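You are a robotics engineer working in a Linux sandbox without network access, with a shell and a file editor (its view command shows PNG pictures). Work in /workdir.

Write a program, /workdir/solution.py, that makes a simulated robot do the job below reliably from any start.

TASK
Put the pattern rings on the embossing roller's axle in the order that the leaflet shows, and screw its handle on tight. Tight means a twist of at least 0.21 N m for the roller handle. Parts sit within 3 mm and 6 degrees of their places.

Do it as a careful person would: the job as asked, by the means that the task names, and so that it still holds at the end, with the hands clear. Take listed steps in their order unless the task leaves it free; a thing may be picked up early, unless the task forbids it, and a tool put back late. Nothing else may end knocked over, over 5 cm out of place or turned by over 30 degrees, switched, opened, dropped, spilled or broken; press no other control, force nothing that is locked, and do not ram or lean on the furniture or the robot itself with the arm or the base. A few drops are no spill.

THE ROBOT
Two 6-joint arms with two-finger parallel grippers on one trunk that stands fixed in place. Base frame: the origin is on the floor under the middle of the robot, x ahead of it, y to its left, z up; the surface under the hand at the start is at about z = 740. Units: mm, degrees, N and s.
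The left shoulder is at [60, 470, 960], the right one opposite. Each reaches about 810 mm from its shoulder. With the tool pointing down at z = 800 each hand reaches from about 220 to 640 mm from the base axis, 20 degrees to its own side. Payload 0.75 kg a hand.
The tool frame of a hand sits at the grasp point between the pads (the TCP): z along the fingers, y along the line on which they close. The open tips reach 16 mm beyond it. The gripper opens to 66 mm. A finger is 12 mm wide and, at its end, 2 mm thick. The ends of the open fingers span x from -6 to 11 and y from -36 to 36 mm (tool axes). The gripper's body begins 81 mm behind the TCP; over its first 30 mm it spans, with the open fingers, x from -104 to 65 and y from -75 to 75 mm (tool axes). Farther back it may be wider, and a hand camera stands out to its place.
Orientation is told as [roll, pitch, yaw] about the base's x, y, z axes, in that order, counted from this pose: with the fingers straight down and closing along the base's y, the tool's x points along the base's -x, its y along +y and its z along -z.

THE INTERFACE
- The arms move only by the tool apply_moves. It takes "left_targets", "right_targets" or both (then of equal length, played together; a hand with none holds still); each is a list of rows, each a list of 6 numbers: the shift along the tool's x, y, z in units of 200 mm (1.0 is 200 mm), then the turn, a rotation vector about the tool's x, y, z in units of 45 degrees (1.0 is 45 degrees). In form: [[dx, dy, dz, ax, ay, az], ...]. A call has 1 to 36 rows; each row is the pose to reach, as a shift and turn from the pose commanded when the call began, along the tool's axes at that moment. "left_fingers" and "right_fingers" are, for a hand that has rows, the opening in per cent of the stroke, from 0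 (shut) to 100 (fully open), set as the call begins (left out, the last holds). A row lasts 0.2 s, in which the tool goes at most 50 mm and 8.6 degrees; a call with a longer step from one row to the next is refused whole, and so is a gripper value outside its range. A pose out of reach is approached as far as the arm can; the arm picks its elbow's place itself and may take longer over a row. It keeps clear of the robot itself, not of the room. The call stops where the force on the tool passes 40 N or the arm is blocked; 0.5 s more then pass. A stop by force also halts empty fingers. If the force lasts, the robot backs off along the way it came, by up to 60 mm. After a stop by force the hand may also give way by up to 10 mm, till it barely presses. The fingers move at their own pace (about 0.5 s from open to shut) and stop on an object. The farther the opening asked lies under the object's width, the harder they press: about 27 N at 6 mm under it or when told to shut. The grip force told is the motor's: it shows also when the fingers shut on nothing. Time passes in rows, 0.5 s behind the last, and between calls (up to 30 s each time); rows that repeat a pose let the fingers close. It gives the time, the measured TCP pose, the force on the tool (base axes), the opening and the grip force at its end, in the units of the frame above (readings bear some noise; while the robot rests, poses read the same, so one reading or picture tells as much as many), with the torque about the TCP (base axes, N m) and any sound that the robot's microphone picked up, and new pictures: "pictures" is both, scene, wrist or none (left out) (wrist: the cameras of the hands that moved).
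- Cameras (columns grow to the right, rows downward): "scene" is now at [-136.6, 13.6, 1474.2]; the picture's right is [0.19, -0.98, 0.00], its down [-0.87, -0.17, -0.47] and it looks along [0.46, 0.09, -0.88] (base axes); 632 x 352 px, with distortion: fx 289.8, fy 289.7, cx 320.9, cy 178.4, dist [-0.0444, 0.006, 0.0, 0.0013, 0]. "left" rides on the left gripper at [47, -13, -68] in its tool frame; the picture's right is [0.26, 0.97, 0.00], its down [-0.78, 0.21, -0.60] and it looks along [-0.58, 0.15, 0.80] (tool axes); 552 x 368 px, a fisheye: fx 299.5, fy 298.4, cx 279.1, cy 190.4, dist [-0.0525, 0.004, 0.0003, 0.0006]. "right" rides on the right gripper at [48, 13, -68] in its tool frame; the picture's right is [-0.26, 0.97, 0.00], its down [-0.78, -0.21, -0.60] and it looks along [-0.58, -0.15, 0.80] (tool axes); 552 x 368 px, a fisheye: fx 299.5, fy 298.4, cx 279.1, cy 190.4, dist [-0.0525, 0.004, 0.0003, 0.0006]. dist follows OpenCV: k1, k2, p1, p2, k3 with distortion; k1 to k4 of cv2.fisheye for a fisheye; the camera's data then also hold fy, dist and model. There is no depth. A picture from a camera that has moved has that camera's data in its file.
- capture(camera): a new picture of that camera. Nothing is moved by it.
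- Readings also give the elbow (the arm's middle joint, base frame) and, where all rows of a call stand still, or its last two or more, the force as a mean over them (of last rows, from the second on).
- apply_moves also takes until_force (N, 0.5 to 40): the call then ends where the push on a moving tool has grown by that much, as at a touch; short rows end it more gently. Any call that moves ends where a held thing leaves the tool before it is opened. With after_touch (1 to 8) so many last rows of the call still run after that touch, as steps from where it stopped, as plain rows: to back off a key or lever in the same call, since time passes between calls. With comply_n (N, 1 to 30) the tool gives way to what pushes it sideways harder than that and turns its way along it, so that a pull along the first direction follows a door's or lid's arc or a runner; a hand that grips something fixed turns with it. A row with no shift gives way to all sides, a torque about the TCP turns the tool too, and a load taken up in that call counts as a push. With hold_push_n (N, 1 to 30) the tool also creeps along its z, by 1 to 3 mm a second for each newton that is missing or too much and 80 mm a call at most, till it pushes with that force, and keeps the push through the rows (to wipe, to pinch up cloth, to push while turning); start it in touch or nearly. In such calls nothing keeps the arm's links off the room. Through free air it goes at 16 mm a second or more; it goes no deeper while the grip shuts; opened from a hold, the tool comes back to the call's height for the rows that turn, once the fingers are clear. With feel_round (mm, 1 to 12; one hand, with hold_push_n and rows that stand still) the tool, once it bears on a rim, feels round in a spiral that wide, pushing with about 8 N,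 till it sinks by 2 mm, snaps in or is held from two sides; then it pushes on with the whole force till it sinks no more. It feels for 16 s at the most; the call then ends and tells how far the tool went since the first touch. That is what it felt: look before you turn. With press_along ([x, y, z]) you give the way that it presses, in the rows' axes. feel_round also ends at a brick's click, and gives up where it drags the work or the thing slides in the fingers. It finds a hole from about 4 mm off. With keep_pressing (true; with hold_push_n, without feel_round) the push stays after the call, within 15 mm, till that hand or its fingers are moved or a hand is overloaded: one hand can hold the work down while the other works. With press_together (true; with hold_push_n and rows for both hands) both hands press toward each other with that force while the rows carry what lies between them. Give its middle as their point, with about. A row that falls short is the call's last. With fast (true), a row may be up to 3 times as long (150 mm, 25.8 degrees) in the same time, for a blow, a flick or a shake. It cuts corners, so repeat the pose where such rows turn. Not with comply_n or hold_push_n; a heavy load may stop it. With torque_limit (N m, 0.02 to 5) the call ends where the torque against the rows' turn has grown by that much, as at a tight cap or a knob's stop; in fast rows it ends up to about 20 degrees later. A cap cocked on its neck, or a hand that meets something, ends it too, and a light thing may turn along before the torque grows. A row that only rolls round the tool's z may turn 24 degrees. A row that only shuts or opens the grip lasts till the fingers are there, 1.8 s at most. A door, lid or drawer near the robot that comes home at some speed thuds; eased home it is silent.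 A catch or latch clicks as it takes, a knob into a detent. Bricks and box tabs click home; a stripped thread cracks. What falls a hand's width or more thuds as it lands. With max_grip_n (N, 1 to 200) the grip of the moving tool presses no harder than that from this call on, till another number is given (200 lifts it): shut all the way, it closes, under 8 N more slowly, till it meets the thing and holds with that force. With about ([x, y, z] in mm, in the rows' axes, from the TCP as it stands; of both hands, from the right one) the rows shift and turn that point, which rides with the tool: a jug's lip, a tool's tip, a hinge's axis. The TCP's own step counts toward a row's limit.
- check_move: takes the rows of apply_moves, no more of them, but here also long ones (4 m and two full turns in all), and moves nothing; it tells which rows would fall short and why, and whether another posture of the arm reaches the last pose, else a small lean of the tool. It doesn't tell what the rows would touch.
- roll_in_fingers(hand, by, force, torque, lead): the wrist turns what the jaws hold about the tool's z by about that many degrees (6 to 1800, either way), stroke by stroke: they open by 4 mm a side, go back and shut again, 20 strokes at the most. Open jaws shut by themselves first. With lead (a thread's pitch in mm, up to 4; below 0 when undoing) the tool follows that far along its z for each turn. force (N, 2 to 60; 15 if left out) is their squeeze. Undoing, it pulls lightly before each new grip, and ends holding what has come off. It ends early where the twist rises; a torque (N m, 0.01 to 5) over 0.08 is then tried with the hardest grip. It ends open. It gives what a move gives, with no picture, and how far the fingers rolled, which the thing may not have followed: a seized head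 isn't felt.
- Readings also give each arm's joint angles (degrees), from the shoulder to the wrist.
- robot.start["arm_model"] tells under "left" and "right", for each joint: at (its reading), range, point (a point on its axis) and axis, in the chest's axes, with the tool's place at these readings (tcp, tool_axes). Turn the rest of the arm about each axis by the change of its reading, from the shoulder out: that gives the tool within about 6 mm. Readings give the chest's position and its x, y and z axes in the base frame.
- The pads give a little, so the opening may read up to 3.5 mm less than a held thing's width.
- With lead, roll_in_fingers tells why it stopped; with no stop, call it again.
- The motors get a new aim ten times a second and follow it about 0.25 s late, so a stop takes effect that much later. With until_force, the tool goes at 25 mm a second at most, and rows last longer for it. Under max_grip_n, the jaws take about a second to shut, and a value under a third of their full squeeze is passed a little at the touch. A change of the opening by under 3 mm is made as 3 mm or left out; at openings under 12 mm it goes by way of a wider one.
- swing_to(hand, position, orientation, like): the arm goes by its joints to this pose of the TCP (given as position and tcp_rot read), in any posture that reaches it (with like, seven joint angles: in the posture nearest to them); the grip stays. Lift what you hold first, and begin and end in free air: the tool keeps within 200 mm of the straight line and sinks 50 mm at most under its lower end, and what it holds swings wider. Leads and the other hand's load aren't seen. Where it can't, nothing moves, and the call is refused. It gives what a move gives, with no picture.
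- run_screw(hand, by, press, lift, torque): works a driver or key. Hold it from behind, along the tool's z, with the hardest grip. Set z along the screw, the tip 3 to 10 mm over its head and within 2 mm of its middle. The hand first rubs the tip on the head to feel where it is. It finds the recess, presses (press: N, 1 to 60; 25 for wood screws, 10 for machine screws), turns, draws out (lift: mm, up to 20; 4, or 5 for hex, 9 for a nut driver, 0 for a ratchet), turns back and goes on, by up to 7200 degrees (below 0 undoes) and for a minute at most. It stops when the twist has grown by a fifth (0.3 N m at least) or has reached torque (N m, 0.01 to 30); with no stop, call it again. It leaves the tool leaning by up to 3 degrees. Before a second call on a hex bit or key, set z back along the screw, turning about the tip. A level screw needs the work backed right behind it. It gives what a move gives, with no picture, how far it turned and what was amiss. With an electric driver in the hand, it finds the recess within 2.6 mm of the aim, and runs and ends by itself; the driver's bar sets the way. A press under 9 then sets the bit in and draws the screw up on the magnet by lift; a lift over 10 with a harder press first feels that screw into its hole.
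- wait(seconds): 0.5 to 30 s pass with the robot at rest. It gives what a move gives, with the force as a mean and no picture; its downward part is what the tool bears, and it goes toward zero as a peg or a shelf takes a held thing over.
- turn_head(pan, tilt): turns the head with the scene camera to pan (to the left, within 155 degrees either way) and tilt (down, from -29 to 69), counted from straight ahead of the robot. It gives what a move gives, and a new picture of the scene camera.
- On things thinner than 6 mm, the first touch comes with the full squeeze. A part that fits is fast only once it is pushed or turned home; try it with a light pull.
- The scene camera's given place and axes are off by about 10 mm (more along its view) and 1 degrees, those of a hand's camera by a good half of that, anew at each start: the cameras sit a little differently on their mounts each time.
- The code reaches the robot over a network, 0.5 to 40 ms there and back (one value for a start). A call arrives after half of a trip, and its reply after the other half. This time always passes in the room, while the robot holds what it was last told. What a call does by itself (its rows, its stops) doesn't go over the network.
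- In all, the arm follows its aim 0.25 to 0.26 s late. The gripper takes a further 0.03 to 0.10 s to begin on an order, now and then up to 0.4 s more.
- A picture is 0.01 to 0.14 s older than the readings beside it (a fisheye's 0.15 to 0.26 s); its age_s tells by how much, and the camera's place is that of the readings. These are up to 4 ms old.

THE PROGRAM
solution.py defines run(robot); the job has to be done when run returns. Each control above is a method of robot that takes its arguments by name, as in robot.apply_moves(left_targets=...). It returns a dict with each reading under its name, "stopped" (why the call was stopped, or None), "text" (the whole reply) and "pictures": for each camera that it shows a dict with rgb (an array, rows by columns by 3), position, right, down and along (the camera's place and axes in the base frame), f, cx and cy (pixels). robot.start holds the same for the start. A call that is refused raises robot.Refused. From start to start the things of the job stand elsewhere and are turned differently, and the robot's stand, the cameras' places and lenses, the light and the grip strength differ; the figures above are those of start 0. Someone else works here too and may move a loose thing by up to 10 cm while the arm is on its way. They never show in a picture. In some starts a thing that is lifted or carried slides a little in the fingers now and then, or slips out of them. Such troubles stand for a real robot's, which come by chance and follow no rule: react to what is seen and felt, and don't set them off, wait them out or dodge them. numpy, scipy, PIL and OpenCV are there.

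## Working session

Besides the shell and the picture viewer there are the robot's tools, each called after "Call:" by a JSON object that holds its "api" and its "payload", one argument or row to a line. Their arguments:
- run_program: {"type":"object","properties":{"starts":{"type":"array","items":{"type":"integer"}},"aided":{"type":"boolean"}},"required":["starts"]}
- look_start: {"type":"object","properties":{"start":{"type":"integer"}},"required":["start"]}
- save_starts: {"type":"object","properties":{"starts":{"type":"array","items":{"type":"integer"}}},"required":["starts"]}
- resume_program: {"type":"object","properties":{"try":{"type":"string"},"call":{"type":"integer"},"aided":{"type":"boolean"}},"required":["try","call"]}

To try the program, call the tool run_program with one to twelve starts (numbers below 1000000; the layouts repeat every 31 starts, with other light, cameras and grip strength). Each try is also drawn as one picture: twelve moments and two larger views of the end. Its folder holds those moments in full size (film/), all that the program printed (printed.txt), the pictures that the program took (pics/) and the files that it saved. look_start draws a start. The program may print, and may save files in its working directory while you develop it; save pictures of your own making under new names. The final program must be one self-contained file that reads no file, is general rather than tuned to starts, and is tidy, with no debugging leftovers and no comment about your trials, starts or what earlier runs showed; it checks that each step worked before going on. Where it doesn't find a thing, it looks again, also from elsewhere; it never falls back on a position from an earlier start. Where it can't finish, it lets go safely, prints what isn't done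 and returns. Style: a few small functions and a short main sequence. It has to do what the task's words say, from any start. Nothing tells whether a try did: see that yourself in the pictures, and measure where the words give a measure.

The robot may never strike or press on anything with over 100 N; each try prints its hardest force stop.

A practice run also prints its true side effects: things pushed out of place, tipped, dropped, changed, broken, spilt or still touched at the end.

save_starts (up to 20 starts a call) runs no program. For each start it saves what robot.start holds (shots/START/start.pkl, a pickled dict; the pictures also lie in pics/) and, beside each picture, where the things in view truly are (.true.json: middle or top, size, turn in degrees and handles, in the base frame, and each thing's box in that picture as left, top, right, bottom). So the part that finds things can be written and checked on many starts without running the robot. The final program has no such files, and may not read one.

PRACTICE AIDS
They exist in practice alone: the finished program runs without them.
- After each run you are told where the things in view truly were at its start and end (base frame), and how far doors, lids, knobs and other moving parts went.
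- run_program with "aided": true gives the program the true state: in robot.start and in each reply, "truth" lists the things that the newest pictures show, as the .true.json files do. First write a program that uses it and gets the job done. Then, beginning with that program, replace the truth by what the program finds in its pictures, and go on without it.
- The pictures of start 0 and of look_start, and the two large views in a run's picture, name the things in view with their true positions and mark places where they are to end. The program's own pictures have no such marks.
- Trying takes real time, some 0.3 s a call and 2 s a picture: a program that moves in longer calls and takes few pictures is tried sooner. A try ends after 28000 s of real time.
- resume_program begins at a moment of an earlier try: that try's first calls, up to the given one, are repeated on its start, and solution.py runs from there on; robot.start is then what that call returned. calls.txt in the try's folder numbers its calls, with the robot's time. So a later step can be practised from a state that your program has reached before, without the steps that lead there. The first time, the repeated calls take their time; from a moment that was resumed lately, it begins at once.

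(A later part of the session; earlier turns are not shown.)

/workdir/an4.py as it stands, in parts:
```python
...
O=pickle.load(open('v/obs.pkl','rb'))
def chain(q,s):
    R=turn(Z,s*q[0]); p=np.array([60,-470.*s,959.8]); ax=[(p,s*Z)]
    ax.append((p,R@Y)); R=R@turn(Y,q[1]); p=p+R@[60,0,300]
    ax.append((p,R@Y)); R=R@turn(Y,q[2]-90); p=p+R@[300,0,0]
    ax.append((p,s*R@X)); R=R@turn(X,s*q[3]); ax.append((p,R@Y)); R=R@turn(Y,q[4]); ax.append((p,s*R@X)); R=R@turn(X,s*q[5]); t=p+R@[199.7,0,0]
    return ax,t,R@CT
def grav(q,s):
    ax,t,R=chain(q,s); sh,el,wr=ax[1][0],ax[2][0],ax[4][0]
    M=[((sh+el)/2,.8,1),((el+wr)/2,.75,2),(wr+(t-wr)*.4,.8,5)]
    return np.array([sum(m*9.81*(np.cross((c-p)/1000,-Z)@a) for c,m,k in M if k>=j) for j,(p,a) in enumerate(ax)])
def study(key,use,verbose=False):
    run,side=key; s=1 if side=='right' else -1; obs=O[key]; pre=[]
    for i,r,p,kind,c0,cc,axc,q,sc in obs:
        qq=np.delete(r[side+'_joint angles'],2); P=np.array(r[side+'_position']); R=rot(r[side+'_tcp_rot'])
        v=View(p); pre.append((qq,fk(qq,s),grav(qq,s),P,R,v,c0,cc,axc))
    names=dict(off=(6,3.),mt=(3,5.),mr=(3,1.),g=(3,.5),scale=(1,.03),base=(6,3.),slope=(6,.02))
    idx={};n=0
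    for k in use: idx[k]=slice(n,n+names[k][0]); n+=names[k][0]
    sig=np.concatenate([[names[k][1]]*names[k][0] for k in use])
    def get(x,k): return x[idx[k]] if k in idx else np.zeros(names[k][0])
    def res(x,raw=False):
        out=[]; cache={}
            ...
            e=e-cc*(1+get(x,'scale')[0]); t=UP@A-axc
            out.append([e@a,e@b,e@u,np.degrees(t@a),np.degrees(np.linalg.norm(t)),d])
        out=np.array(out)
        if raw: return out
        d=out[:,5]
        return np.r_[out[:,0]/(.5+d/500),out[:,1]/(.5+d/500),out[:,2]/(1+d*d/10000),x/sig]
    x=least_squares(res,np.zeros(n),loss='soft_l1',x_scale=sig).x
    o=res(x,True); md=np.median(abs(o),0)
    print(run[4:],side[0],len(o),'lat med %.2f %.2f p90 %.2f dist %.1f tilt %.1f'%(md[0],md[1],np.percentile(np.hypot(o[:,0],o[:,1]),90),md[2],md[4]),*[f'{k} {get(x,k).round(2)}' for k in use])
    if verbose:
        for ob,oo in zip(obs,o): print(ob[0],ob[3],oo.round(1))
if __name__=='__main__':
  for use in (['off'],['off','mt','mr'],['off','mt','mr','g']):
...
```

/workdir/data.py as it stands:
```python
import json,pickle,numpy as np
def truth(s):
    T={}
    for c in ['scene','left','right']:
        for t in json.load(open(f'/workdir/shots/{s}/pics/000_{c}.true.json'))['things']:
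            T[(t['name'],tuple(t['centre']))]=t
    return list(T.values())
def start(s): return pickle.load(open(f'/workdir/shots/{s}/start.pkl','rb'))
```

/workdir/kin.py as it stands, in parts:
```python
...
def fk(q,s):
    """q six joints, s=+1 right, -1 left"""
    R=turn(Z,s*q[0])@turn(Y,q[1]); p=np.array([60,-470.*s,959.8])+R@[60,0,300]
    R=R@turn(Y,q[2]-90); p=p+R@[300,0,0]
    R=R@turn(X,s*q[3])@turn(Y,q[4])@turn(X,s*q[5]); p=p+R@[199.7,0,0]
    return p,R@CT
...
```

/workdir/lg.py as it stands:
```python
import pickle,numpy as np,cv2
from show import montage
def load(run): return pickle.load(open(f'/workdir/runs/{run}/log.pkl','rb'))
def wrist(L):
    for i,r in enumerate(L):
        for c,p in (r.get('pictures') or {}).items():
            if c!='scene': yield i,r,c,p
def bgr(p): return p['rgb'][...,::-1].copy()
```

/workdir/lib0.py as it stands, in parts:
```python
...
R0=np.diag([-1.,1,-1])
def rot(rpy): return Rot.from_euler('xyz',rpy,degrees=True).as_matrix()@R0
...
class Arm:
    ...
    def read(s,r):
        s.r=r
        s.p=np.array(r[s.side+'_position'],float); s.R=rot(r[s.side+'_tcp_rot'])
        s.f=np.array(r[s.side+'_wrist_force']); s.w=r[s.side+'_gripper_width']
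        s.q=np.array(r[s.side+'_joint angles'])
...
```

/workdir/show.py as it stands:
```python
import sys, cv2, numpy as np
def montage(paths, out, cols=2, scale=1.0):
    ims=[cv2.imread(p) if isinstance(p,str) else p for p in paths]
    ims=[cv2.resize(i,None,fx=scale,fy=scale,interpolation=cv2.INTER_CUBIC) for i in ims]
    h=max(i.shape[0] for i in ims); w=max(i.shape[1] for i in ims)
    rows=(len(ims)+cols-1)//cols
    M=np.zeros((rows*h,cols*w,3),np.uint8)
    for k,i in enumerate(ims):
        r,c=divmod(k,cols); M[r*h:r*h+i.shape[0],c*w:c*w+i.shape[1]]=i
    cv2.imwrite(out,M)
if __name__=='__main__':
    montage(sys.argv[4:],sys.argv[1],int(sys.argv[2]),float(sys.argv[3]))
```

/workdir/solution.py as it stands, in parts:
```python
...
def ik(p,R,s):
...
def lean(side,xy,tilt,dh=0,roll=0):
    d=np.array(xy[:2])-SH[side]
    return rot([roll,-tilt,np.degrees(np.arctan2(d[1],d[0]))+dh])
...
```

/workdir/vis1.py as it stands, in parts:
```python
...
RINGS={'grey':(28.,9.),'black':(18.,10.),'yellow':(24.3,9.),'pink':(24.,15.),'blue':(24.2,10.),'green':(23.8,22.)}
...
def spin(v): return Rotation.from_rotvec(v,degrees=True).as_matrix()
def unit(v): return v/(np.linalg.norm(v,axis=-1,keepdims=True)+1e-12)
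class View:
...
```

View /workdir/v/a.png

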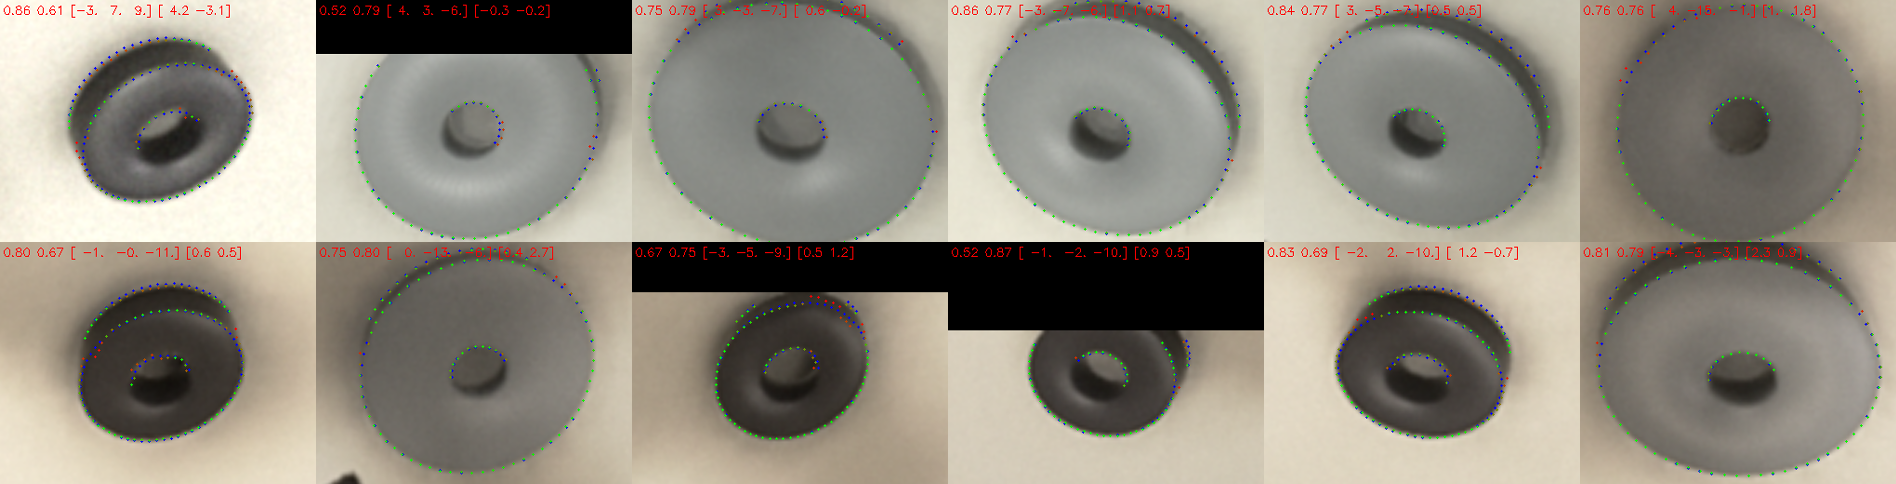

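```bash
cd /workdir && cat > an6.py <<'EOF'
from an4 import *
from lg import load
np.set_printoptions(precision=2,suppress=True,linewidth=200)
def study(key,use,verbose=False):
    run,side=key; s=1 if side=='right' else -1; obs=O[key]; L=load(run)
    pics={}; 
    for i,r,p,kind,c0,cc,axc,q,sc in obs:
        if i not in pics:
            qq=np.delete(r[side+'_joint angles'],2); qp=np.delete(L[i-1][side+'_joint angles'],2); v=View(p)
            P=np.array(r[side+'_position']); R=rot(r[side+'_tcp_rot']); p0,R0=fk(qq,s)
            pics[i]=dict(q=qq,dq=qq-qp,G=grav(qq,s),m=R0.T@(v.place-p0),A=R0.T@v.axes,o=[])
        pics[i]['o'].append((kind,c0,cc,axc))
    names=dict(off=(6,3.),mt=(3,5.),mr=(3,1.),g=(3,.5),f=(1,.02),base=(6,3.),slope=(6,.02),lash=(6,.5),gs=(6,.5),k=(1,.02))
    idx={};n=0
    for k in use: idx[k]=slice(n,n+names[k][0]); n+=names[k][0]
    sig=np.concatenate([[names[k][1]]*names[k][0] for k in use])
    def get(x,k): return x[idx[k]] if k in idx else np.zeros(names[k][0])
    def res(x,raw=False):
        out=[]
        for i,pc in pics.items():
            g=get(x,'g'); qq=pc['q']; d=get(x,'off')+pc['G']*np.array([0,g[0],g[1],g[2],g[2],g[2]])+get(x,'slope')*(qq-[50,20,70,0,60,0])+get(x,'lash')*np.tanh(pc['dq'])+get(x,'gs')*np.tanh(pc['G']/.05)
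            p1,R1=fk(qq+d,s); pl=p1+R1@pc['m']; A=R1@pc['A']
            pl=pl+A@get(x,'mt'); A=A@spin(get(x,'mr'))
            b=get(x,'base'); B=spin(b[3:]/5); sh=np.array([60,-470*s,740]); pl=sh+B@(pl-sh)+b[:3]; A=B@A
            c0=np.array([o[1] for o in pc['o']]); cc=np.array([o[2] for o in pc['o']])
            e=(c0-pl)@A; d=np.linalg.norm(e,axis=1); e[:,:2]*=1+get(x,'f'); u=unit(cc); a=unit(np.cross(u,[0,1,0.])); b=np.cross(u,a)
            out.append(np.c_[(e*a).sum(1),(e*b).sum(1),np.linalg.norm(cc,axis=1)/d,d,d*0+i,[list(RINGS).index(o[0]) for o in pc['o']]])
        out=np.concatenate(out)
        if raw: return out
        d=out[:,3]
        return np.r_[out[:,0]/(.3+d/1000),out[:,1]/(.3+d/1000),x/sig]
    x=least_squares(res,np.zeros(n),loss='soft_l1',x_scale=sig).x
    o=res(x,True); md=np.median(abs(o),0)
    print(run[4:],side[0],len(o),'lat med %.2f %.2f p90 %.2f'%(md[0],md[1],np.percentile(np.hypot(o[:,0],o[:,1]),90)),*[f'{k} {get(x,k).round(3)}' for k in use])
    return o
if __name__=='__main__':
  for use in (['off','mt','mr'],['off','mt','mr','f'],['off','mt','mr','lash'],['off','mt','mr','gs'],['off','mt','mr','slope'],['off','mt','mr','base'],['off','mt','mr','lash','gs','g','f']):
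    oo=np.concatenate([study(key,use) for key in O])
  for k,n in enumerate(RINGS):
    print(n,[ (a,round(np.median(oo[m,2]),3)) for a in (100,200,250,300,350,400) if (m:=(oo[:,5]==k)&(oo[:,3]>a)&(oo[:,3]<a+(100 if a==100 else 50))).sum()>2])
EOF
time python3 an6.py | sed 's/np.float64//g'
```

```text
start14 r 210 lat med 0.65 0.68 p90 1.97 off [ 1.7  -0.06  0.23 -2.84 -1.9  -0.02] mt [-5.67 -3.46  2.64] mr [-0.46  0.54 -0.97]
start26 l 193 lat med 0.29 0.33 p90 1.15 off [ 0.09 -0.13  0.41 -0.36 -0.88  0.43] mt [-1.23  2.37 -8.13] mr [-0.02  0.08 -0.09]
start19 r 186 lat med 0.87 0.87 p90 3.51 off [ 0.09 -0.57  0.63  2.18 -2.06  0.42] mt [ 1.72 -2.25 -1.49] mr [-0.14  0.71 -1.57]
start14 r 210 lat med 0.64 0.66 p90 1.99 off [ 1.7  -0.07  0.23 -2.84 -1.9  -0.03] mt [-5.7  -3.59  1.76] mr [-0.48  0.55 -0.97] f [0.]
start26 l 193 lat med 0.29 0.33 p90 1.15 off [ 0.09 -0.13  0.41 -0.36 -0.88  0.43] mt [-1.23  2.37 -8.13] mr [-0.02  0.08 -0.09] f [0.]
start19 r 186 lat med 0.82 0.84 p90 3.47 off [ 0.1  -0.63  0.68  2.18 -2.08  0.32] mt [ 1.7 -2.6 -4. ] mr [-0.2   0.66 -1.48] f [0.01]
start14 r 210 lat med 0.60 0.59 p90 1.83 off [ 1.69  0.05  0.12 -2.82 -1.84 -0.11] mt [-5.77 -3.5   2.26] mr [-0.51  0.51 -0.88] lash [-0.01  0.01  0.02 -0.03  0.06  0.04]
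start26 l 193 lat med 0.31 0.33 p90 1.20 off [ 0.09 -0.13  0.41 -0.37 -0.89  0.47] mt [-1.2   2.32 -8.13] mr [-0.01  0.06 -0.06] lash [-0.01 -0.01 -0.01 -0.01 -0.    0.01]
start19 r 186 lat med 0.85 0.77 p90 2.83 off [ 0.02 -0.79  0.81  2.24 -2.05  0.13] mt [ 1.88 -2.16 -0.57] mr [-0.09  0.6  -1.36] lash [ 0.06  0.07 -0.03  0.01 -0.01  0.03]
start14 r 210 lat med 0.59 0.55 p90 1.87 off [ 1.68 -0.01  0.24 -2.84 -1.93 -0.26] mt [-5.58 -3.14  2.22] mr [-0.46  0.45 -0.77] gs [-0.   -0.    0.01  0.01 -0.09  0.  ]
start26 l 193 lat med 0.30 0.33 p90 1.18 off [ 0.1  -0.1   0.37 -0.36 -0.87  0.43] mt [-1.21  2.41 -8.28] mr [-0.03  0.09 -0.08] gs [-0.   -0.    0.01 -0.   -0.01  0.  ]
start19 r 186 lat med 0.83 0.70 p90 2.57 off [ 0.05 -0.22  0.22  2.34 -1.71  0.4 ] mt [ 2.1  -1.78 -3.17] mr [-0.22  0.62 -1.56] gs [ 0.   -0.01  0.01  0.21 -0.21  0.  ]
start14 r 210 lat med 0.47 0.57 p90 1.67 off [ 1.67 -0.52  0.63 -2.79 -2.   -0.69] mt [-4.97 -3.    4.08] mr [-0.28  0.17 -0.48] slope [ 0.01  0.    0.   -0.    0.    0.  ]
start26 l 193 lat med 0.28 0.31 p90 1.08 off [ 0.11 -0.08  0.3  -0.36 -0.85  0.53] mt [-1.12  2.45 -8.48] mr [-0.03  0.06 -0.03] slope [0. 0. 0. 0. 0. 0.]
start19 r 186 lat med 0.54 0.47 p90 1.92 off [ 0.21 -1.31  1.1   2.26 -1.95 -0.45] mt [ 3.39 -2.44  1.39] mr [ 0.15  0.06 -0.83] slope [ 0.02  0.01 -0.   -0.01  0.    0.  ]
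start14 r 210 lat med 0.27 0.27 p90 0.99 off [ 1.03 -0.23  0.17 -2.83 -2.05 -1.46] mt [-6.31 -2.93  3.86] mr [-0.31  0.06 -0.15] base [-6.68  1.58  2.71 -1.1   1.45  0.2 ]
start26 l 193 lat med 0.31 0.27 p90 1.09 off [ 0.12 -0.01  0.36 -0.33 -0.9   0.48] mt [-0.86  1.85 -8.11] mr [-0.09  0.01 -0.12] base [ 0.21  0.22  1.01  0.71 -0.72 -0.02]
start19 r 186 lat med 0.24 0.27 p90 1.07 off [-0.69 -0.69 -0.37  1.98 -1.94 -1.43] mt [ 3.12 -1.03  1.08] mr [ 0.34 -0.18 -0.48] base [-12.98  -0.23   2.01  -1.04   3.8   -0.13]
start14 r 210 lat med 0.57 0.51 p90 1.71 off [ 1.67 -0.38  0.27 -2.83 -2.02 -0.31] mt [-5.47 -3.4   2.25] mr [-0.41  0.41 -0.74] lash [-0.01  0.02  0.03 -0.01  0.03  0.03] gs [ 0.   -0.01  0.01 -0.01 -0.07 -0.  ] g [0.03 0.04 0.16] f [0.]
start26 l 193 lat med 0.30 0.29 p90 1.12 off [ 0.1  -0.27  0.5  -0.36 -0.9   0.46] mt [-1.18  2.44 -8.3 ] mr [-0.01  0.07 -0.06] lash [-0.01 -0.01 -0.01 -0.01 -0.    0.01] gs [-0.   -0.01  0.01 -0.01  0.01  0.  ] g [ 0.02 -0.03 -0.08] f [0.]
start19 r 186 lat med 0.75 0.48 p90 2.36 off [ 0.03 -1.58  0.69  2.32 -2.1  -0.02] mt [ 2.31 -2.24 -1.13] mr [ 0.03  0.46 -1.21] lash [ 0.03  0.02  0.    0.04 -0.04  0.01] gs [ 0.   -0.04  0.02  0.24 -0.08  0.  ] g [ 0.11  0.07 -0.07] f [0.]
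grey [(100, (1.0)), (200, (1.009)), (250, (1.01)), (300, (1.014)), (350, (1.037))]
black [(100, (1.027)), (200, (1.033)), (250, (1.025)), (300, (1.046)), (350, (1.057)), (400, (1.083))]
yellow [(200, (1.02)), (250, (1.032)), (300, (1.033)), (350, (1.043)), (400, (1.044))]
pink [(250, (1.04)), (300, (1.047)), (350, (1.05)), (400, (1.059))]
blue [(200, (1.028)), (250, (1.033)), (300, (1.049)), (350, (1.057)), (400, (1.068))]
green [(400, (1.041))]
real	0m30.333s
user	0m33.716s
sys	0m0.227s
```

```bash
cd /workdir && cat > an7.py <<'EOF'
from lg import *; from vis1 import *; from kin import *; from lib0 import rot,rpy
from an4 import grav
for run in ('008_start14','008_start26','008_start19'):
    L=load(run); M=[];D=[]
    for i,r,c,p in wrist(L):
        if i==0: continue
        s=1 if c=='right' else -1
        v=View(p); q=np.delete(r[c+'_joint angles'],2); P=np.array(r[c+'_position']); R=rot(r[c+'_tcp_rot']); p0,R0=fk(q,s)
        M.append(np.r_[(v.place-P)@R,(v.place-p0)@R0,Rotation.from_matrix(R.T@v.axes).as_rotvec(degrees=True),Rotation.from_matrix(R0.T@v.axes).as_rotvec(degrees=True),P-p0,Rotation.from_matrix(R0.T@R).as_rotvec(degrees=True)])
    print(np.mean(M,0).reshape(-1,3).tolist().__repr__()[:0],np.mean(M,0)); print(np.std(M,0))
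print(r[c+'_position'],r[c+'_tcp_rot'],r[c+'_joint angles'],p['position'],p['right'],r['chest position'],r['chest axes'],r[c+'_elbow'])
print(r['text'][:1500])
EOF
python3 an7.py
```

```text
 [ 47.39  11.43 -67.38  47.69  11.41 -67.57 -25.64 -33.36 100.79 -25.65 -33.42 100.81  -0.17  -0.32   0.22   0.02  -0.04   0.03]
[0.64 0.26 0.29 0.61 0.29 0.39 0.04 0.04 0.03 0.05 0.05 0.05 0.24 0.27 0.31 0.04 0.06 0.05]
 [ 47.12 -13.43 -68.01  47.32 -13.61 -68.37 -31.12 -23.9   72.5  -31.17 -23.92  72.45  -0.23   0.16   0.41  -0.01  -0.05  -0.05]
[0.47 0.27 0.28 0.6  0.28 0.4  0.06 0.04 0.03 0.06 0.05 0.05 0.24 0.25 0.34 0.05 0.06 0.05]
 [ 47.71  11.4  -67.65  47.99  11.47 -67.9  -25.74 -33.29 100.81 -25.78 -33.34 100.84  -0.29  -0.22   0.27  -0.    -0.05   0.04]
[0.74 0.3  0.34 0.69 0.45 0.37 0.06 0.05 0.04 0.06 0.05 0.06 0.2  0.28 0.3  0.05 0.05 0.05]
[363.5, -212.6, 915.2] [3.6, 12.1, 16.7] [36.6, 19.2, 0.0, 93.1, 7.6, 78.1, 18.0] [ 331.1 -215.   991.8] [-0.03  1.    0.01] [0.3, 0.0, 960.1] [[1.0, 0.0, 0.0], [0.0, 1.0, 0.0], [0.0, 0.0, 1.0]] [184.1, -378.1, 1223.9]
clock: 91.5
left_position: [299.1, 400.4, 1046.2]
left_tcp_rot: [0.1, 0.6, -16.2]
left_wrist_force: [0.8, -0.5, 0.1]
left_mean force: [-0.05, 0.17, 0.09]
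left_moment: [0.03, -0.03, -0.02]
left_gripper_width: 66.0
left_grip_force: 0.0
left_joint angles: [16.3, -20.3, 0.0, 113.4, -0.1, 87.6, 0.0]
left_elbow: [14.0, 483.8, 1262.1]
right_position: [363.5, -212.6, 915.2]
right_tcp_rot: [3.6, 12.1, 16.7]
right_wrist_force: [-1.6, -1.3, -2.6]
right_mean force: [-0.41, -0.33, -3.06]
right_moment: [0.03, -0.18, -0.01]
right_gripper_width: 66.0
right_grip_force: 0.0
right_joint angles: [36.6, 19.2, 0.0, 93.1, 7.6, 78.1, 18.0]
right_elbow: [184.1, -378.1, 1223.9]
right joints allow a turn about the tool's z of: [150.0, -190.0]
chest position: [0.3, 0.0, 960.1]
chest axes: [[1.0, 0.0, 0.0], [0.0, 1.0, 0.0], [0.0, 0.0, 1.0]]
head pan, tilt: [0.0, 51.9]
```

```bash
cd /workdir && cat > an7.py <<'EOF'
from lg import *; from vis1 import *; from kin import *; from lib0 import rot,rpy
for run in ('008_start14','008_start26','008_start19'):
    L=load(run); A=[];B=[];F=[];M=[]
    for i,r,c,p in wrist(L):
        if i==0: continue
        s=1 if c=='right' else -1
        v=View(p); q=np.delete(r[c+'_joint angles'],2); P=np.array(r[c+'_position']); R=rot(r[c+'_tcp_rot']); p0,R0=fk(q,s)
        A.append(np.c_[R,np.eye(3)]); B.append(v.place-P); M.append((v.place-P)@R); F.append(np.r_[q,P,R[2],1])
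    A=np.concatenate(A);B=np.concatenate(B); x=np.linalg.lstsq(A,B,rcond=None)[0]; print(x,np.std((B-A@x).reshape(-1,3),0))
    M=np.array(M);F=np.array(F)
    print(np.corrcoef(M.T,F[:,:-1].T)[:3,3:])
print(np.c_[M,F][:20])
EOF
python3 an7.py
```

```text
[ 47.59  12.65 -67.85   1.32  -0.58  -0.43] [0.15 0.16 0.17]
[[-0.23 -0.15  0.18  0.01 -0.22 -0.79  0.15 -0.36 -0.18 -0.14 -0.26 -0.02]
 [ 0.23 -0.19  0.2  -0.21 -0.14  0.51 -0.24 -0.   -0.08 -0.17 -0.17  0.09]
 [ 0.43 -0.52  0.57 -0.73 -0.59  0.39 -0.33 -0.26 -0.35 -0.5  -0.73  0.09]]
[ 47.54 -12.6  -67.82  -0.71  -0.79   0.29] [0.14 0.18 0.15]
[[ 0.17 -0.38  0.32  0.02 -0.27  0.78 -0.32 -0.1  -0.09 -0.08 -0.02 -0.12]
 [ 0.13  0.49 -0.49 -0.33  0.48 -0.48  0.23 -0.04  0.31  0.4   0.25 -0.01]
 [-0.66 -0.13  0.29  0.79 -0.32 -0.3   0.07  0.2  -0.41 -0.65 -0.64  0.41]]
[ 47.56  12.58 -68.01   0.87  -1.08  -0.57] [0.13 0.13 0.15]
[[-0.14 -0.25  0.42  0.34 -0.48 -0.87 -0.08 -0.04 -0.39 -0.62 -0.14  0.43]
 [-0.11  0.27 -0.23  0.02  0.11  0.01  0.29  0.07 -0.01  0.11 -0.37  0.01]
 [ 0.76 -0.18  0.02 -0.81  0.18  0.6  -0.45  0.04  0.2   0.34 -0.55 -0.58]]
[[  46.84   11.73  -67.99   25.5    49.2    51.3    18.3    93.9    27.5   496.6  -192.9   872.8     0.36    0.16   -0.92    1.  ]
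 [  47.99   11.18  -67.36   41.8    25.6    87.     -0.8    66.8   -22.2   406.5  -163.4   889.9    -0.01   -0.02   -1.      1.  ]
 [  48.37   11.2   -68.21   31.5     7.1   121.8    45.     29.3   -67.    383.4  -190.2   898.6    -0.58    0.06   -0.82    1.  ]
 [  47.84   11.38  -67.07   52.2    11.8   101.6   -14.8    59.5    14.1   353.6  -163.8   929.2    -0.16   -0.2    -0.97    1.  ]
 [  47.89   10.98  -67.76   34.9    37.4    73.3    10.3    80.8   -21.3   426.4  -171.4   863.2     0.13    0.23   -0.97    1.  ]
 [  48.23   11.19  -67.82   36.9    22.2   104.     19.8    30.4   -35.4   434.2  -146.5   859.4    -0.45    0.02   -0.89    1.  ]
 [  46.85   11.27  -67.86   39.1    18.6    91.1    19.7    71.5    26.7   356.7  -146.8   934.4     0.18    0.26   -0.95    1.  ]
 [  47.     11.34  -67.27   51.4    13.2   114.1   -21.5    40.4    63.2   354.7  -176.5   869.     -0.34    0.02   -0.94    1.  ]
 [  47.17   10.95  -67.6    19.5    10.6   122.1    37.9    27.7   -37.6   431.7  -277.6   867.1    -0.43    0.24   -0.87    1.  ]
 [  48.09   11.18  -68.15   25.7    28.7    99.9    46.7    44.    -64.3   452.3  -169.3   843.3    -0.49    0.29   -0.82    1.  ]
 [  48.77   11.88  -67.14   50.6    19.1    90.5    -4.3    74.9   -44.7   338.7  -153.7   925.      0.11    0.01   -0.99    1.  ]
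 [  48.07   11.14  -68.     35.9    29.2    88.3    19.6    55.8   -28.9   426.4  -135.9   864.8    -0.22    0.22   -0.95    1.  ]
 [  46.56   11.84  -67.34   37.2    40.7    63.8     2.8    81.     43.8   462.1  -152.3   874.6     0.1    -0.03   -0.99    1.  ]
 [  48.54   11.41  -68.04   34.6     9.5   124.3    44.1    29.5   -73.8   351.9  -185.6   867.1    -0.51    0.03   -0.86    1.  ]
 [  48.39   11.49  -67.86   37.5     2.    137.1    65.1    20.3   -91.2   312.6  -196.9   869.9    -0.59   -0.01   -0.8     1.  ]
 [  47.84   11.08  -67.7    35.4    28.9    77.9     5.6    74.9   -14.    439.6  -177.3   908.4     0.01    0.1    -1.      1.  ]
 [  46.85   11.35  -67.55   39.2    18.7   107.     10.7    39.7    35.    392.2  -168.9   858.3    -0.11    0.26   -0.96    1.  ]
 [  47.06   11.26  -67.59   39.9    21.2    90.4     9.6    81.     15.4   346.3  -188.1   915.5     0.25    0.09   -0.96    1.  ]
 [  47.93   11.05  -67.07   41.     20.6    90.      1.5    77.9   -19.1   368.   -194.9   917.5     0.13    0.07   -0.99    1.  ]
 [  47.     11.19  -67.51   41.1    20.6    85.      4.3    83.7    22.9   365.2  -184.    942.4     0.18    0.     -0.98    1.  ]]
```

```bash
cd /workdir && python3 - <<'EOF'
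s=open('an6.py').read()
s=s.replace("m=R0.T@(v.place-p0),A=R0.T@v.axes","m=R0.T@(P+R@[47.56,12.6*s,-67.9]-p0),A=R0.T@v.axes")
s=s.replace("base=(6,3.),","base=(3,8.),bt=(2,.5),bz=(1,3.),link=(4,3.),")
s=s.replace("b=get(x,'base'); B=spin(b[3:]/5); sh=np.array([60,-470*s,740]); pl=sh+B@(pl-sh)+b[:3]; A=B@A",
"""b=get(x,'base')+Z*get(x,'bz'); B=spin(np.r_[get(x,'bt'),0]); sh=np.array([60,-470*s,740]); pl=sh+B@(pl-sh)+b[:3]; A=B@A
            if 'link' in idx:
                ax=chain(qq,s)[0]; l=get(x,'link'); pl=pl+l[0]*unit(ax[2][0]-ax[1][0])+l[1]*ax[3][1]*s+l[2]*ax[1][1]+l[3]*np.cross(ax[1][1],Z)""")
s=s[:s.index("  for use in (")]+"""  b=['off','mt','mr']
  for use in (b,b+['base'],b+['base','bt'],b+['link','bz'],b+['base','link'],b+['base','g'],b+['base','lash','gs']):
    oo=np.concatenate([study(key,use) for key in O])
"""
s=s.replace("print(run[4:],side[0],len(o),","print(run[4:],side[0],'cost %.0f'%np.sum(2*(np.sqrt(1+res(x)**2)-1)),")
open('an6.py','w').write(s)
EOF
python3 an6.py
```

```text
start14 r cost 986 lat med 0.54 0.57 p90 1.79 off [ 1.56 -0.07  0.26 -2.85 -1.97 -0.89] mt [-5.29 -3.41  3.1 ] mr [-0.4   0.11 -0.34]
start26 l cost 241 lat med 0.30 0.32 p90 1.09 off [ 0.18 -0.1   0.35 -0.34 -0.84  0.55] mt [-1.53  2.45 -8.3 ] mr [-0.02  0.1  -0.02]
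start19 r cost 906 lat med 0.82 0.84 p90 3.43 off [-0.04 -0.54  0.66  2.16 -2.08 -0.69] mt [ 2.24 -2.16 -1.43] mr [-0.14  0.15 -0.73]
start14 r cost 773 lat med 0.31 0.27 p90 1.09 off [ 1.03  0.01  0.16 -2.84 -2.11 -1.59] mt [-6.38 -2.4   4.05] mr [-0.19  0.02 -0.05] base [-5.36  1.68  0.88]
start26 l cost 232 lat med 0.27 0.30 p90 1.11 off [ 0.12  0.08  0.29 -0.36 -0.89  0.42] mt [-1.2   1.96 -8.04] mr [-0.07  0.11 -0.09] base [-0.74 -0.57  1.8 ]
start19 r cost 215 lat med 0.28 0.36 p90 1.22 off [-0.73  0.16 -0.64  2.05 -1.93 -1.48] mt [2.68 0.25 0.28] mr [ 0.45 -0.14 -0.35] base [-11.24  -0.45  -0.32]
start14 r cost 765 lat med 0.28 0.27 p90 1.00 off [ 1.05 -0.3   0.22 -2.84 -2.07 -1.59] mt [-6.19 -3.07  4.08] mr [-0.3  -0.01 -0.06] base [-5.55  1.25  2.47] bt [-0.24  0.31]
start26 l cost 224 lat med 0.32 0.30 p90 1.05 off [ 0.1   0.2   0.28 -0.34 -0.9   0.46] mt [-0.9   1.92 -8.15] mr [-0.08  0.04 -0.11] base [-0.54 -0.91  1.55] bt [ 0.04 -0.21]
start19 r cost 176 lat med 0.22 0.30 p90 1.05 off [-0.71 -0.68 -0.36  1.99 -1.95 -1.41] mt [ 3.09 -0.95  0.98] mr [ 0.34 -0.17 -0.5 ] base [-12.01  -1.34   1.47] bt [-0.21  0.75]
start14 r cost 889 lat med 0.41 0.49 p90 1.42 off [ 1.28 -0.06  0.07 -2.95 -2.05 -1.26] mt [-5.69 -2.    3.46] mr [-0.17  0.07 -0.18] link [-1.45 -0.02  3.08 -1.65] bz [-0.06]
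start26 l cost 231 lat med 0.30 0.30 p90 1.11 off [ 0.14  0.21  0.14 -0.36 -0.89  0.48] mt [-1.24  2.2  -8.04] mr [-0.04  0.1  -0.06] link [ 0.32  0.64 -0.68 -1.78] bz [1.94]
start19 r cost 463 lat med 0.52 0.52 p90 2.06 off [-0.56  0.19 -0.71  2.05 -2.   -1.23] mt [ 2.49  2.53 -2.74] mr [ 0.46  0.02 -0.47] link [-6.09 -2.44  5.36 -3.65] bz [-0.64]
start14 r cost 762 lat med 0.29 0.27 p90 1.08 off [ 1.02  0.16  0.01 -2.85 -2.06 -1.61] mt [-6.53 -2.33  4.11] mr [-0.18  0.03 -0.02] base [-5.57  1.39  1.95] link [-0.01  1.36  0.27 -1.26]
start26 l cost 229 lat med 0.27 0.29 p90 1.06 off [ 0.11  0.19  0.15 -0.36 -0.9   0.44] mt [-1.15  2.22 -8.12] mr [-0.04  0.1  -0.08] base [-0.13 -0.73  1.92] link [ 0.09  0.46 -0.41 -1.82]
start19 r cost 202 lat med 0.27 0.35 p90 1.19 off [-0.69  0.13 -0.59  2.08 -1.9  -1.43] mt [ 2.84 -0.2   0.73] mr [ 0.42 -0.16 -0.38] base [-12.47  -1.07   1.58] link [-0.82  1.04 -0.92  1.33]
start14 r cost 765 lat med 0.30 0.26 p90 1.10 off [ 1.03  0.28  0.18 -2.84 -2.09 -1.56] mt [-6.56 -2.69  4.39] mr [-0.2   0.06 -0.06] base [-5.73  1.47  2.26] g [-0.01 -0.05  0.12]
start26 l cost 230 lat med 0.27 0.29 p90 1.05 off [ 0.13 -0.25  0.53 -0.35 -0.89  0.44] mt [-1.25  2.21 -8.21] mr [-0.05  0.12 -0.07] base [-0.28 -0.78  0.83] g [ 0.03 -0.03 -0.02]
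start19 r cost 207 lat med 0.25 0.35 p90 1.22 off [-0.71  0.64 -0.89  2.05 -1.86 -1.47] mt [ 2.83  0.39 -0.12] mr [ 0.42 -0.17 -0.36] base [-11.85  -1.15   0.11] g [-0.03 -0.01 -0.19]
start14 r cost 766 lat med 0.32 0.26 p90 1.09 off [ 1.05 -0.    0.15 -2.84 -2.13 -1.55] mt [-6.32 -2.47  4.49] mr [-0.16  0.03 -0.08] base [-5.45  1.33  1.09] lash [-0.01  0.    0.   -0.01 -0.01  0.  ] gs [ 0.   -0.    0.    0.    0.01  0.  ]
start26 l cost 229 lat med 0.27 0.31 p90 1.10 off [ 0.12  0.06  0.31 -0.36 -0.91  0.47] mt [-1.16  1.94 -8.07] mr [-0.06  0.08 -0.06] base [-0.64 -0.62  1.73] lash [-0.01 -0.   -0.01 -0.01 -0.01  0.01] gs [ 0.    0.    0.01  0.   -0.01  0.  ]
start19 r cost 201 lat med 0.27 0.31 p90 1.17 off [-0.77  0.1  -0.54  2.08 -1.86 -1.47] mt [ 2.57  0.3  -0.36] mr [ 0.38 -0.11 -0.39] base [-10.63   0.5   -0.69] lash [-0.    0.01  0.    0.01  0.   -0.03] gs [ 0.    0.   -0.01  0.05 -0.04  0.  ]
```

```bash
cd /workdir && cat > an8.py <<'EOF'
from solution import *
from lg import load
from an4 import grav
for run in ('008_start14','008_start26','008_start19'):
    L=load(run); things=L[0]['truth']
    ax=np.array([t for t in things if t['name']=='roller axle'][0]['centre'])
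    rings=np.array([t['centre'] for t in things if t['name'].endswith(' ring')])
    rng=np.random.default_rng(1); side,sg=('right',-1) if ax[1]>0 else ('left',1); n=0;U=[];PP=[]
    while n<40:
        p=np.array([rng.uniform(200,ax[0]-40),ax[1]+sg*rng.uniform(140,380),rng.uniform(830,1030)])
        R=lean(side,p,rng.uniform(-25,40),rng.uniform(-70,70),rng.uniform(-20,20))
        q=ik(p,R,-sg)
        if q is None or q[2]<20 or not 20<q[4]<120 or abs(q[3])>70 or q[1]>65 or abs(q[5])>120: continue
        cam=p+R@[47,0,-68]; al=R@[-.58,.15*sg,.8]; dn=R@[-.78,.21*sg,-.6]; d=rings-cam; dist=np.linalg.norm(d,axis=1); u=d/dist[:,None]
        ok=(u@al>.7)&(u@dn<.2)&(u@dn>-.5)&(dist<380)&(-u[:,2]>.35)
        if ok.sum()<4: continue
        n+=1;U.append(q);PP.append((p,R))
    U=np.array(U); Q=np.array([ik(np.array(r[side+'_position']),rot(r[side+'_tcp_rot']),-sg) for r in L[2:]])
    D=[]
    for k in range(1,40):
        (p0,Ra),(p1,Rb)=PP[k-1],PP[k]; a=Rot.from_matrix(Ra.T@Rb).as_rotvec()
        D.append(U[k]-ik(p0+.85*(p1-p0),Ra@Rot.from_rotvec(a*.85).as_matrix(),-sg))
    D=np.array(D); lag=(U-Q)[1:]; G=np.array([grav(q,-sg) for q in Q[1:]])
    print(run)
    for j in range(6):
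        m=abs(D[:,j])>.8; A=np.c_[np.ones(39),np.sign(D[:,j]),G[:,j],G[:,j]*np.sign(D[:,j])][m]
        x2=np.linalg.lstsq(A[:,:2],lag[m,j],rcond=None)[0]; x=np.linalg.lstsq(A,lag[m,j],rcond=1e-3)[0]
        print(j+1,m.sum(),x2,'%.3f'%np.std(lag[m,j]-A[:,:2]@x2),x,'%.3f'%np.std(lag[m,j]-A@x),'G',G[:,j].min().round(2),G[:,j].max().round(2))
o=np.argsort(D[:,1]); print(np.c_[D[o,1],lag[o,1],G[o,1]].T)
EOF
python3 an8.py
```

```text
008_start14
1 30 [-0.02  0.05] 0.216 [-0.02  0.05  0.    0.  ] 0.216 G 0.0 0.0
2 29 [-0.84  0.63] 0.405 [ 0.33  0.42 -0.2   0.06] 0.339 G 4.23 8.4
3 34 [-0.49  0.43] 0.467 [ 0.29 -0.12 -0.25  0.17] 0.461 G 2.61 3.41
4 34 [-0.04  0.24] 0.213 [ 0.06  0.13 -1.07  0.98] 0.187 G -0.25 0.22
5 28 [0.06 0.15] 0.384 [ 0.18  0.15 -0.06  1.63] 0.351 G -0.22 0.23
6 35 [0.03 0.23] 0.258 [0.03 0.23 0.   0.  ] 0.258 G -0.0 0.0
008_start26
1 25 [0.   0.04] 0.127 [0.   0.04 0.   0.  ] 0.127 G 0.0 0.0
2 30 [-0.9   0.73] 0.160 [-0.32  0.69 -0.09  0.01] 0.147 G 4.52 8.3
3 34 [-0.63  0.42] 0.298 [-1.75  3.04  0.32 -0.81] 0.264 G 2.53 3.42
4 34 [0.05 0.21] 0.211 [ 0.02  0.18 -0.52  0.16] 0.201 G -0.28 0.22
5 32 [0.06 0.19] 0.275 [ 0.08  0.11 -1.18  0.05] 0.251 G -0.21 0.27
6 35 [0.   0.14] 0.265 [0.   0.14 0.   0.  ] 0.265 G -0.0 0.0
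008_start19
1 29 [-0.01  0.06] 0.104 [-0.01  0.06  0.    0.  ] 0.104 G 0.0 0.0
2 29 [-0.88  0.56] 0.181 [-0.28  0.28 -0.11  0.06] 0.145 G 3.63 7.89
3 33 [-0.4   0.36] 0.162 [ 0.25  1.59 -0.24 -0.42] 0.145 G 2.58 3.39
4 34 [0.18 0.22] 0.280 [ 0.13  0.17 -0.19 -0.55] 0.276 G -0.29 0.14
5 36 [0.06 0.19] 0.162 [ 0.09  0.16 -0.46  0.18] 0.157 G -0.23 0.22
6 37 [-0.08  0.12] 0.310 [-0.08  0.12 -0.   -0.  ] 0.310 G -0.0 0.0
[[-3.64 -3.47 -3.43 -3.41 -2.26 -1.64 -1.53 -1.52 -1.23 -1.07 -0.74 -0.6  -0.5  -0.49 -0.42 -0.25  0.03  0.39  0.4   0.56  0.99  0.99  0.99  1.    1.31  1.42  1.5   1.83  2.31  2.78  2.82  2.97
   3.17  3.7   4.6   4.91  5.58  5.91  6.2 ]
 [-1.77 -1.1  -1.48 -1.31 -1.45 -1.4  -1.12 -1.79 -1.68 -1.36 -1.37 -1.38 -1.64 -1.73 -1.42 -1.63 -1.08 -1.21 -1.19  0.05 -0.23 -0.37 -0.24 -0.71 -0.02 -0.36 -0.28 -0.24 -0.32 -0.41 -0.18 -0.39
  -0.22 -0.21 -0.27 -0.34 -0.42 -0.35 -0.59]
 [ 6.71  3.63  4.37  4.01  4.81  4.82  5.38  6.27  5.89  3.92  5.19  4.86  6.22  6.16  4.84  6.17  6.31  6.05  5.32  5.29  6.76  7.13  6.22  6.1   4.97  6.41  5.6   6.95  5.54  6.42  7.89  6.62
   6.03  6.1   6.99  7.5   6.99  7.03  7.07]]
```

```bash
cd /workdir && python3 - <<'EOF'
import data,numpy as np
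from lib0 import rot
from vis1 import View,Rotation
A=[]
for s in range(31):
    st=data.start(s); row=list(st['chest position'])
    for side in('left','right'):
        m=st['arm_model'][side]; P=np.array(m['point']); v=View(st['pictures'][side]); R=rot(st[side+'_tcp_rot'])
        row+=list(P[1])+[np.linalg.norm(P[3]-P[1]),np.linalg.norm(P[5]-P[3]),np.linalg.norm(P[5]-m['tcp'])]+list((v.place-st[side+'_position'])@R)+list(Rotation.from_matrix(R.T@v.axes).as_rotvec(degrees=True))+list(st[side+'_position'])
    A.append(row)
A=np.array(A); np.set_printoptions(precision=2,suppress=True,linewidth=220)
print(A.mean(0));print(A.std(0));print(A.min(0));print(A.max(0))
print([ (t['centre'],t['yaw'],t['size']) for s in range(0,31,3) for t in data.truth(s) if t['name']=='leaflet'])
print(st['pictures']['left']['dist'].tolist() if hasattr(st['pictures']['left']['dist'],'tolist') else st['pictures']['left']['dist'])
EOF
python3 -c "
from lg import *
ims=[bgr(load(r)[1]['pictures']['scene']) for r in ('008_start14','008_start26','008_start19','007_start12')]
montage(ims,'v/a.png',2,1.5)"
```

```text
[   0.     -0.01  959.96   60.    470.      0.    305.84  300.    199.74   47.34  -12.67  -68.08  -31.17  -23.98   72.44  324.98  115.15 1041.88   60.   -470.      0.    305.85  300.01  199.74   47.67   12.49  -67.21
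  -25.68  -33.38  100.8   323.98 -171.14 1056.07]
[ 0.13  0.11  0.11  0.    0.    0.    0.03  0.04  0.04  0.66  0.86  0.18  0.07  0.06  0.04 29.07 56.85 35.44  0.    0.    0.    0.03  0.03  0.04  1.2   1.04  0.84  0.08  0.07  0.05 28.65 62.95 36.66]
[  -0.2    -0.2   959.7    60.    470.      0.    305.8   299.89  199.72   46.17  -13.9   -68.39  -31.29  -24.13   72.35  259.     15.7  1003.2    60.   -470.      0.    305.81  299.92  199.72   43.18   10.93  -67.62
  -25.87  -33.53  100.71  268.9  -337.2  1003.6 ]
[   0.3     0.3   960.1    60.    470.      0.    305.9   300.08  199.83   48.36  -11.27  -67.47  -30.98  -23.82   72.53  376.3   244.3  1119.3    60.   -470.      0.    305.9   300.08  199.83   49.     13.96  -62.72
  -25.51  -33.24  100.9   395.    -64.4  1136.5 ]
[([665.0, -2.0, 873.0], -91.0, [420.0, 193.0, 265.0]), ([695.0, 66.0, 873.0], -89.0, [420.0, 193.0, 265.0]), ([700.0, 2.0, 873.0], -90.0, [420.0, 193.0, 265.0])]
[-0.0525, 0.004, 0.0003, 0.0006]
```

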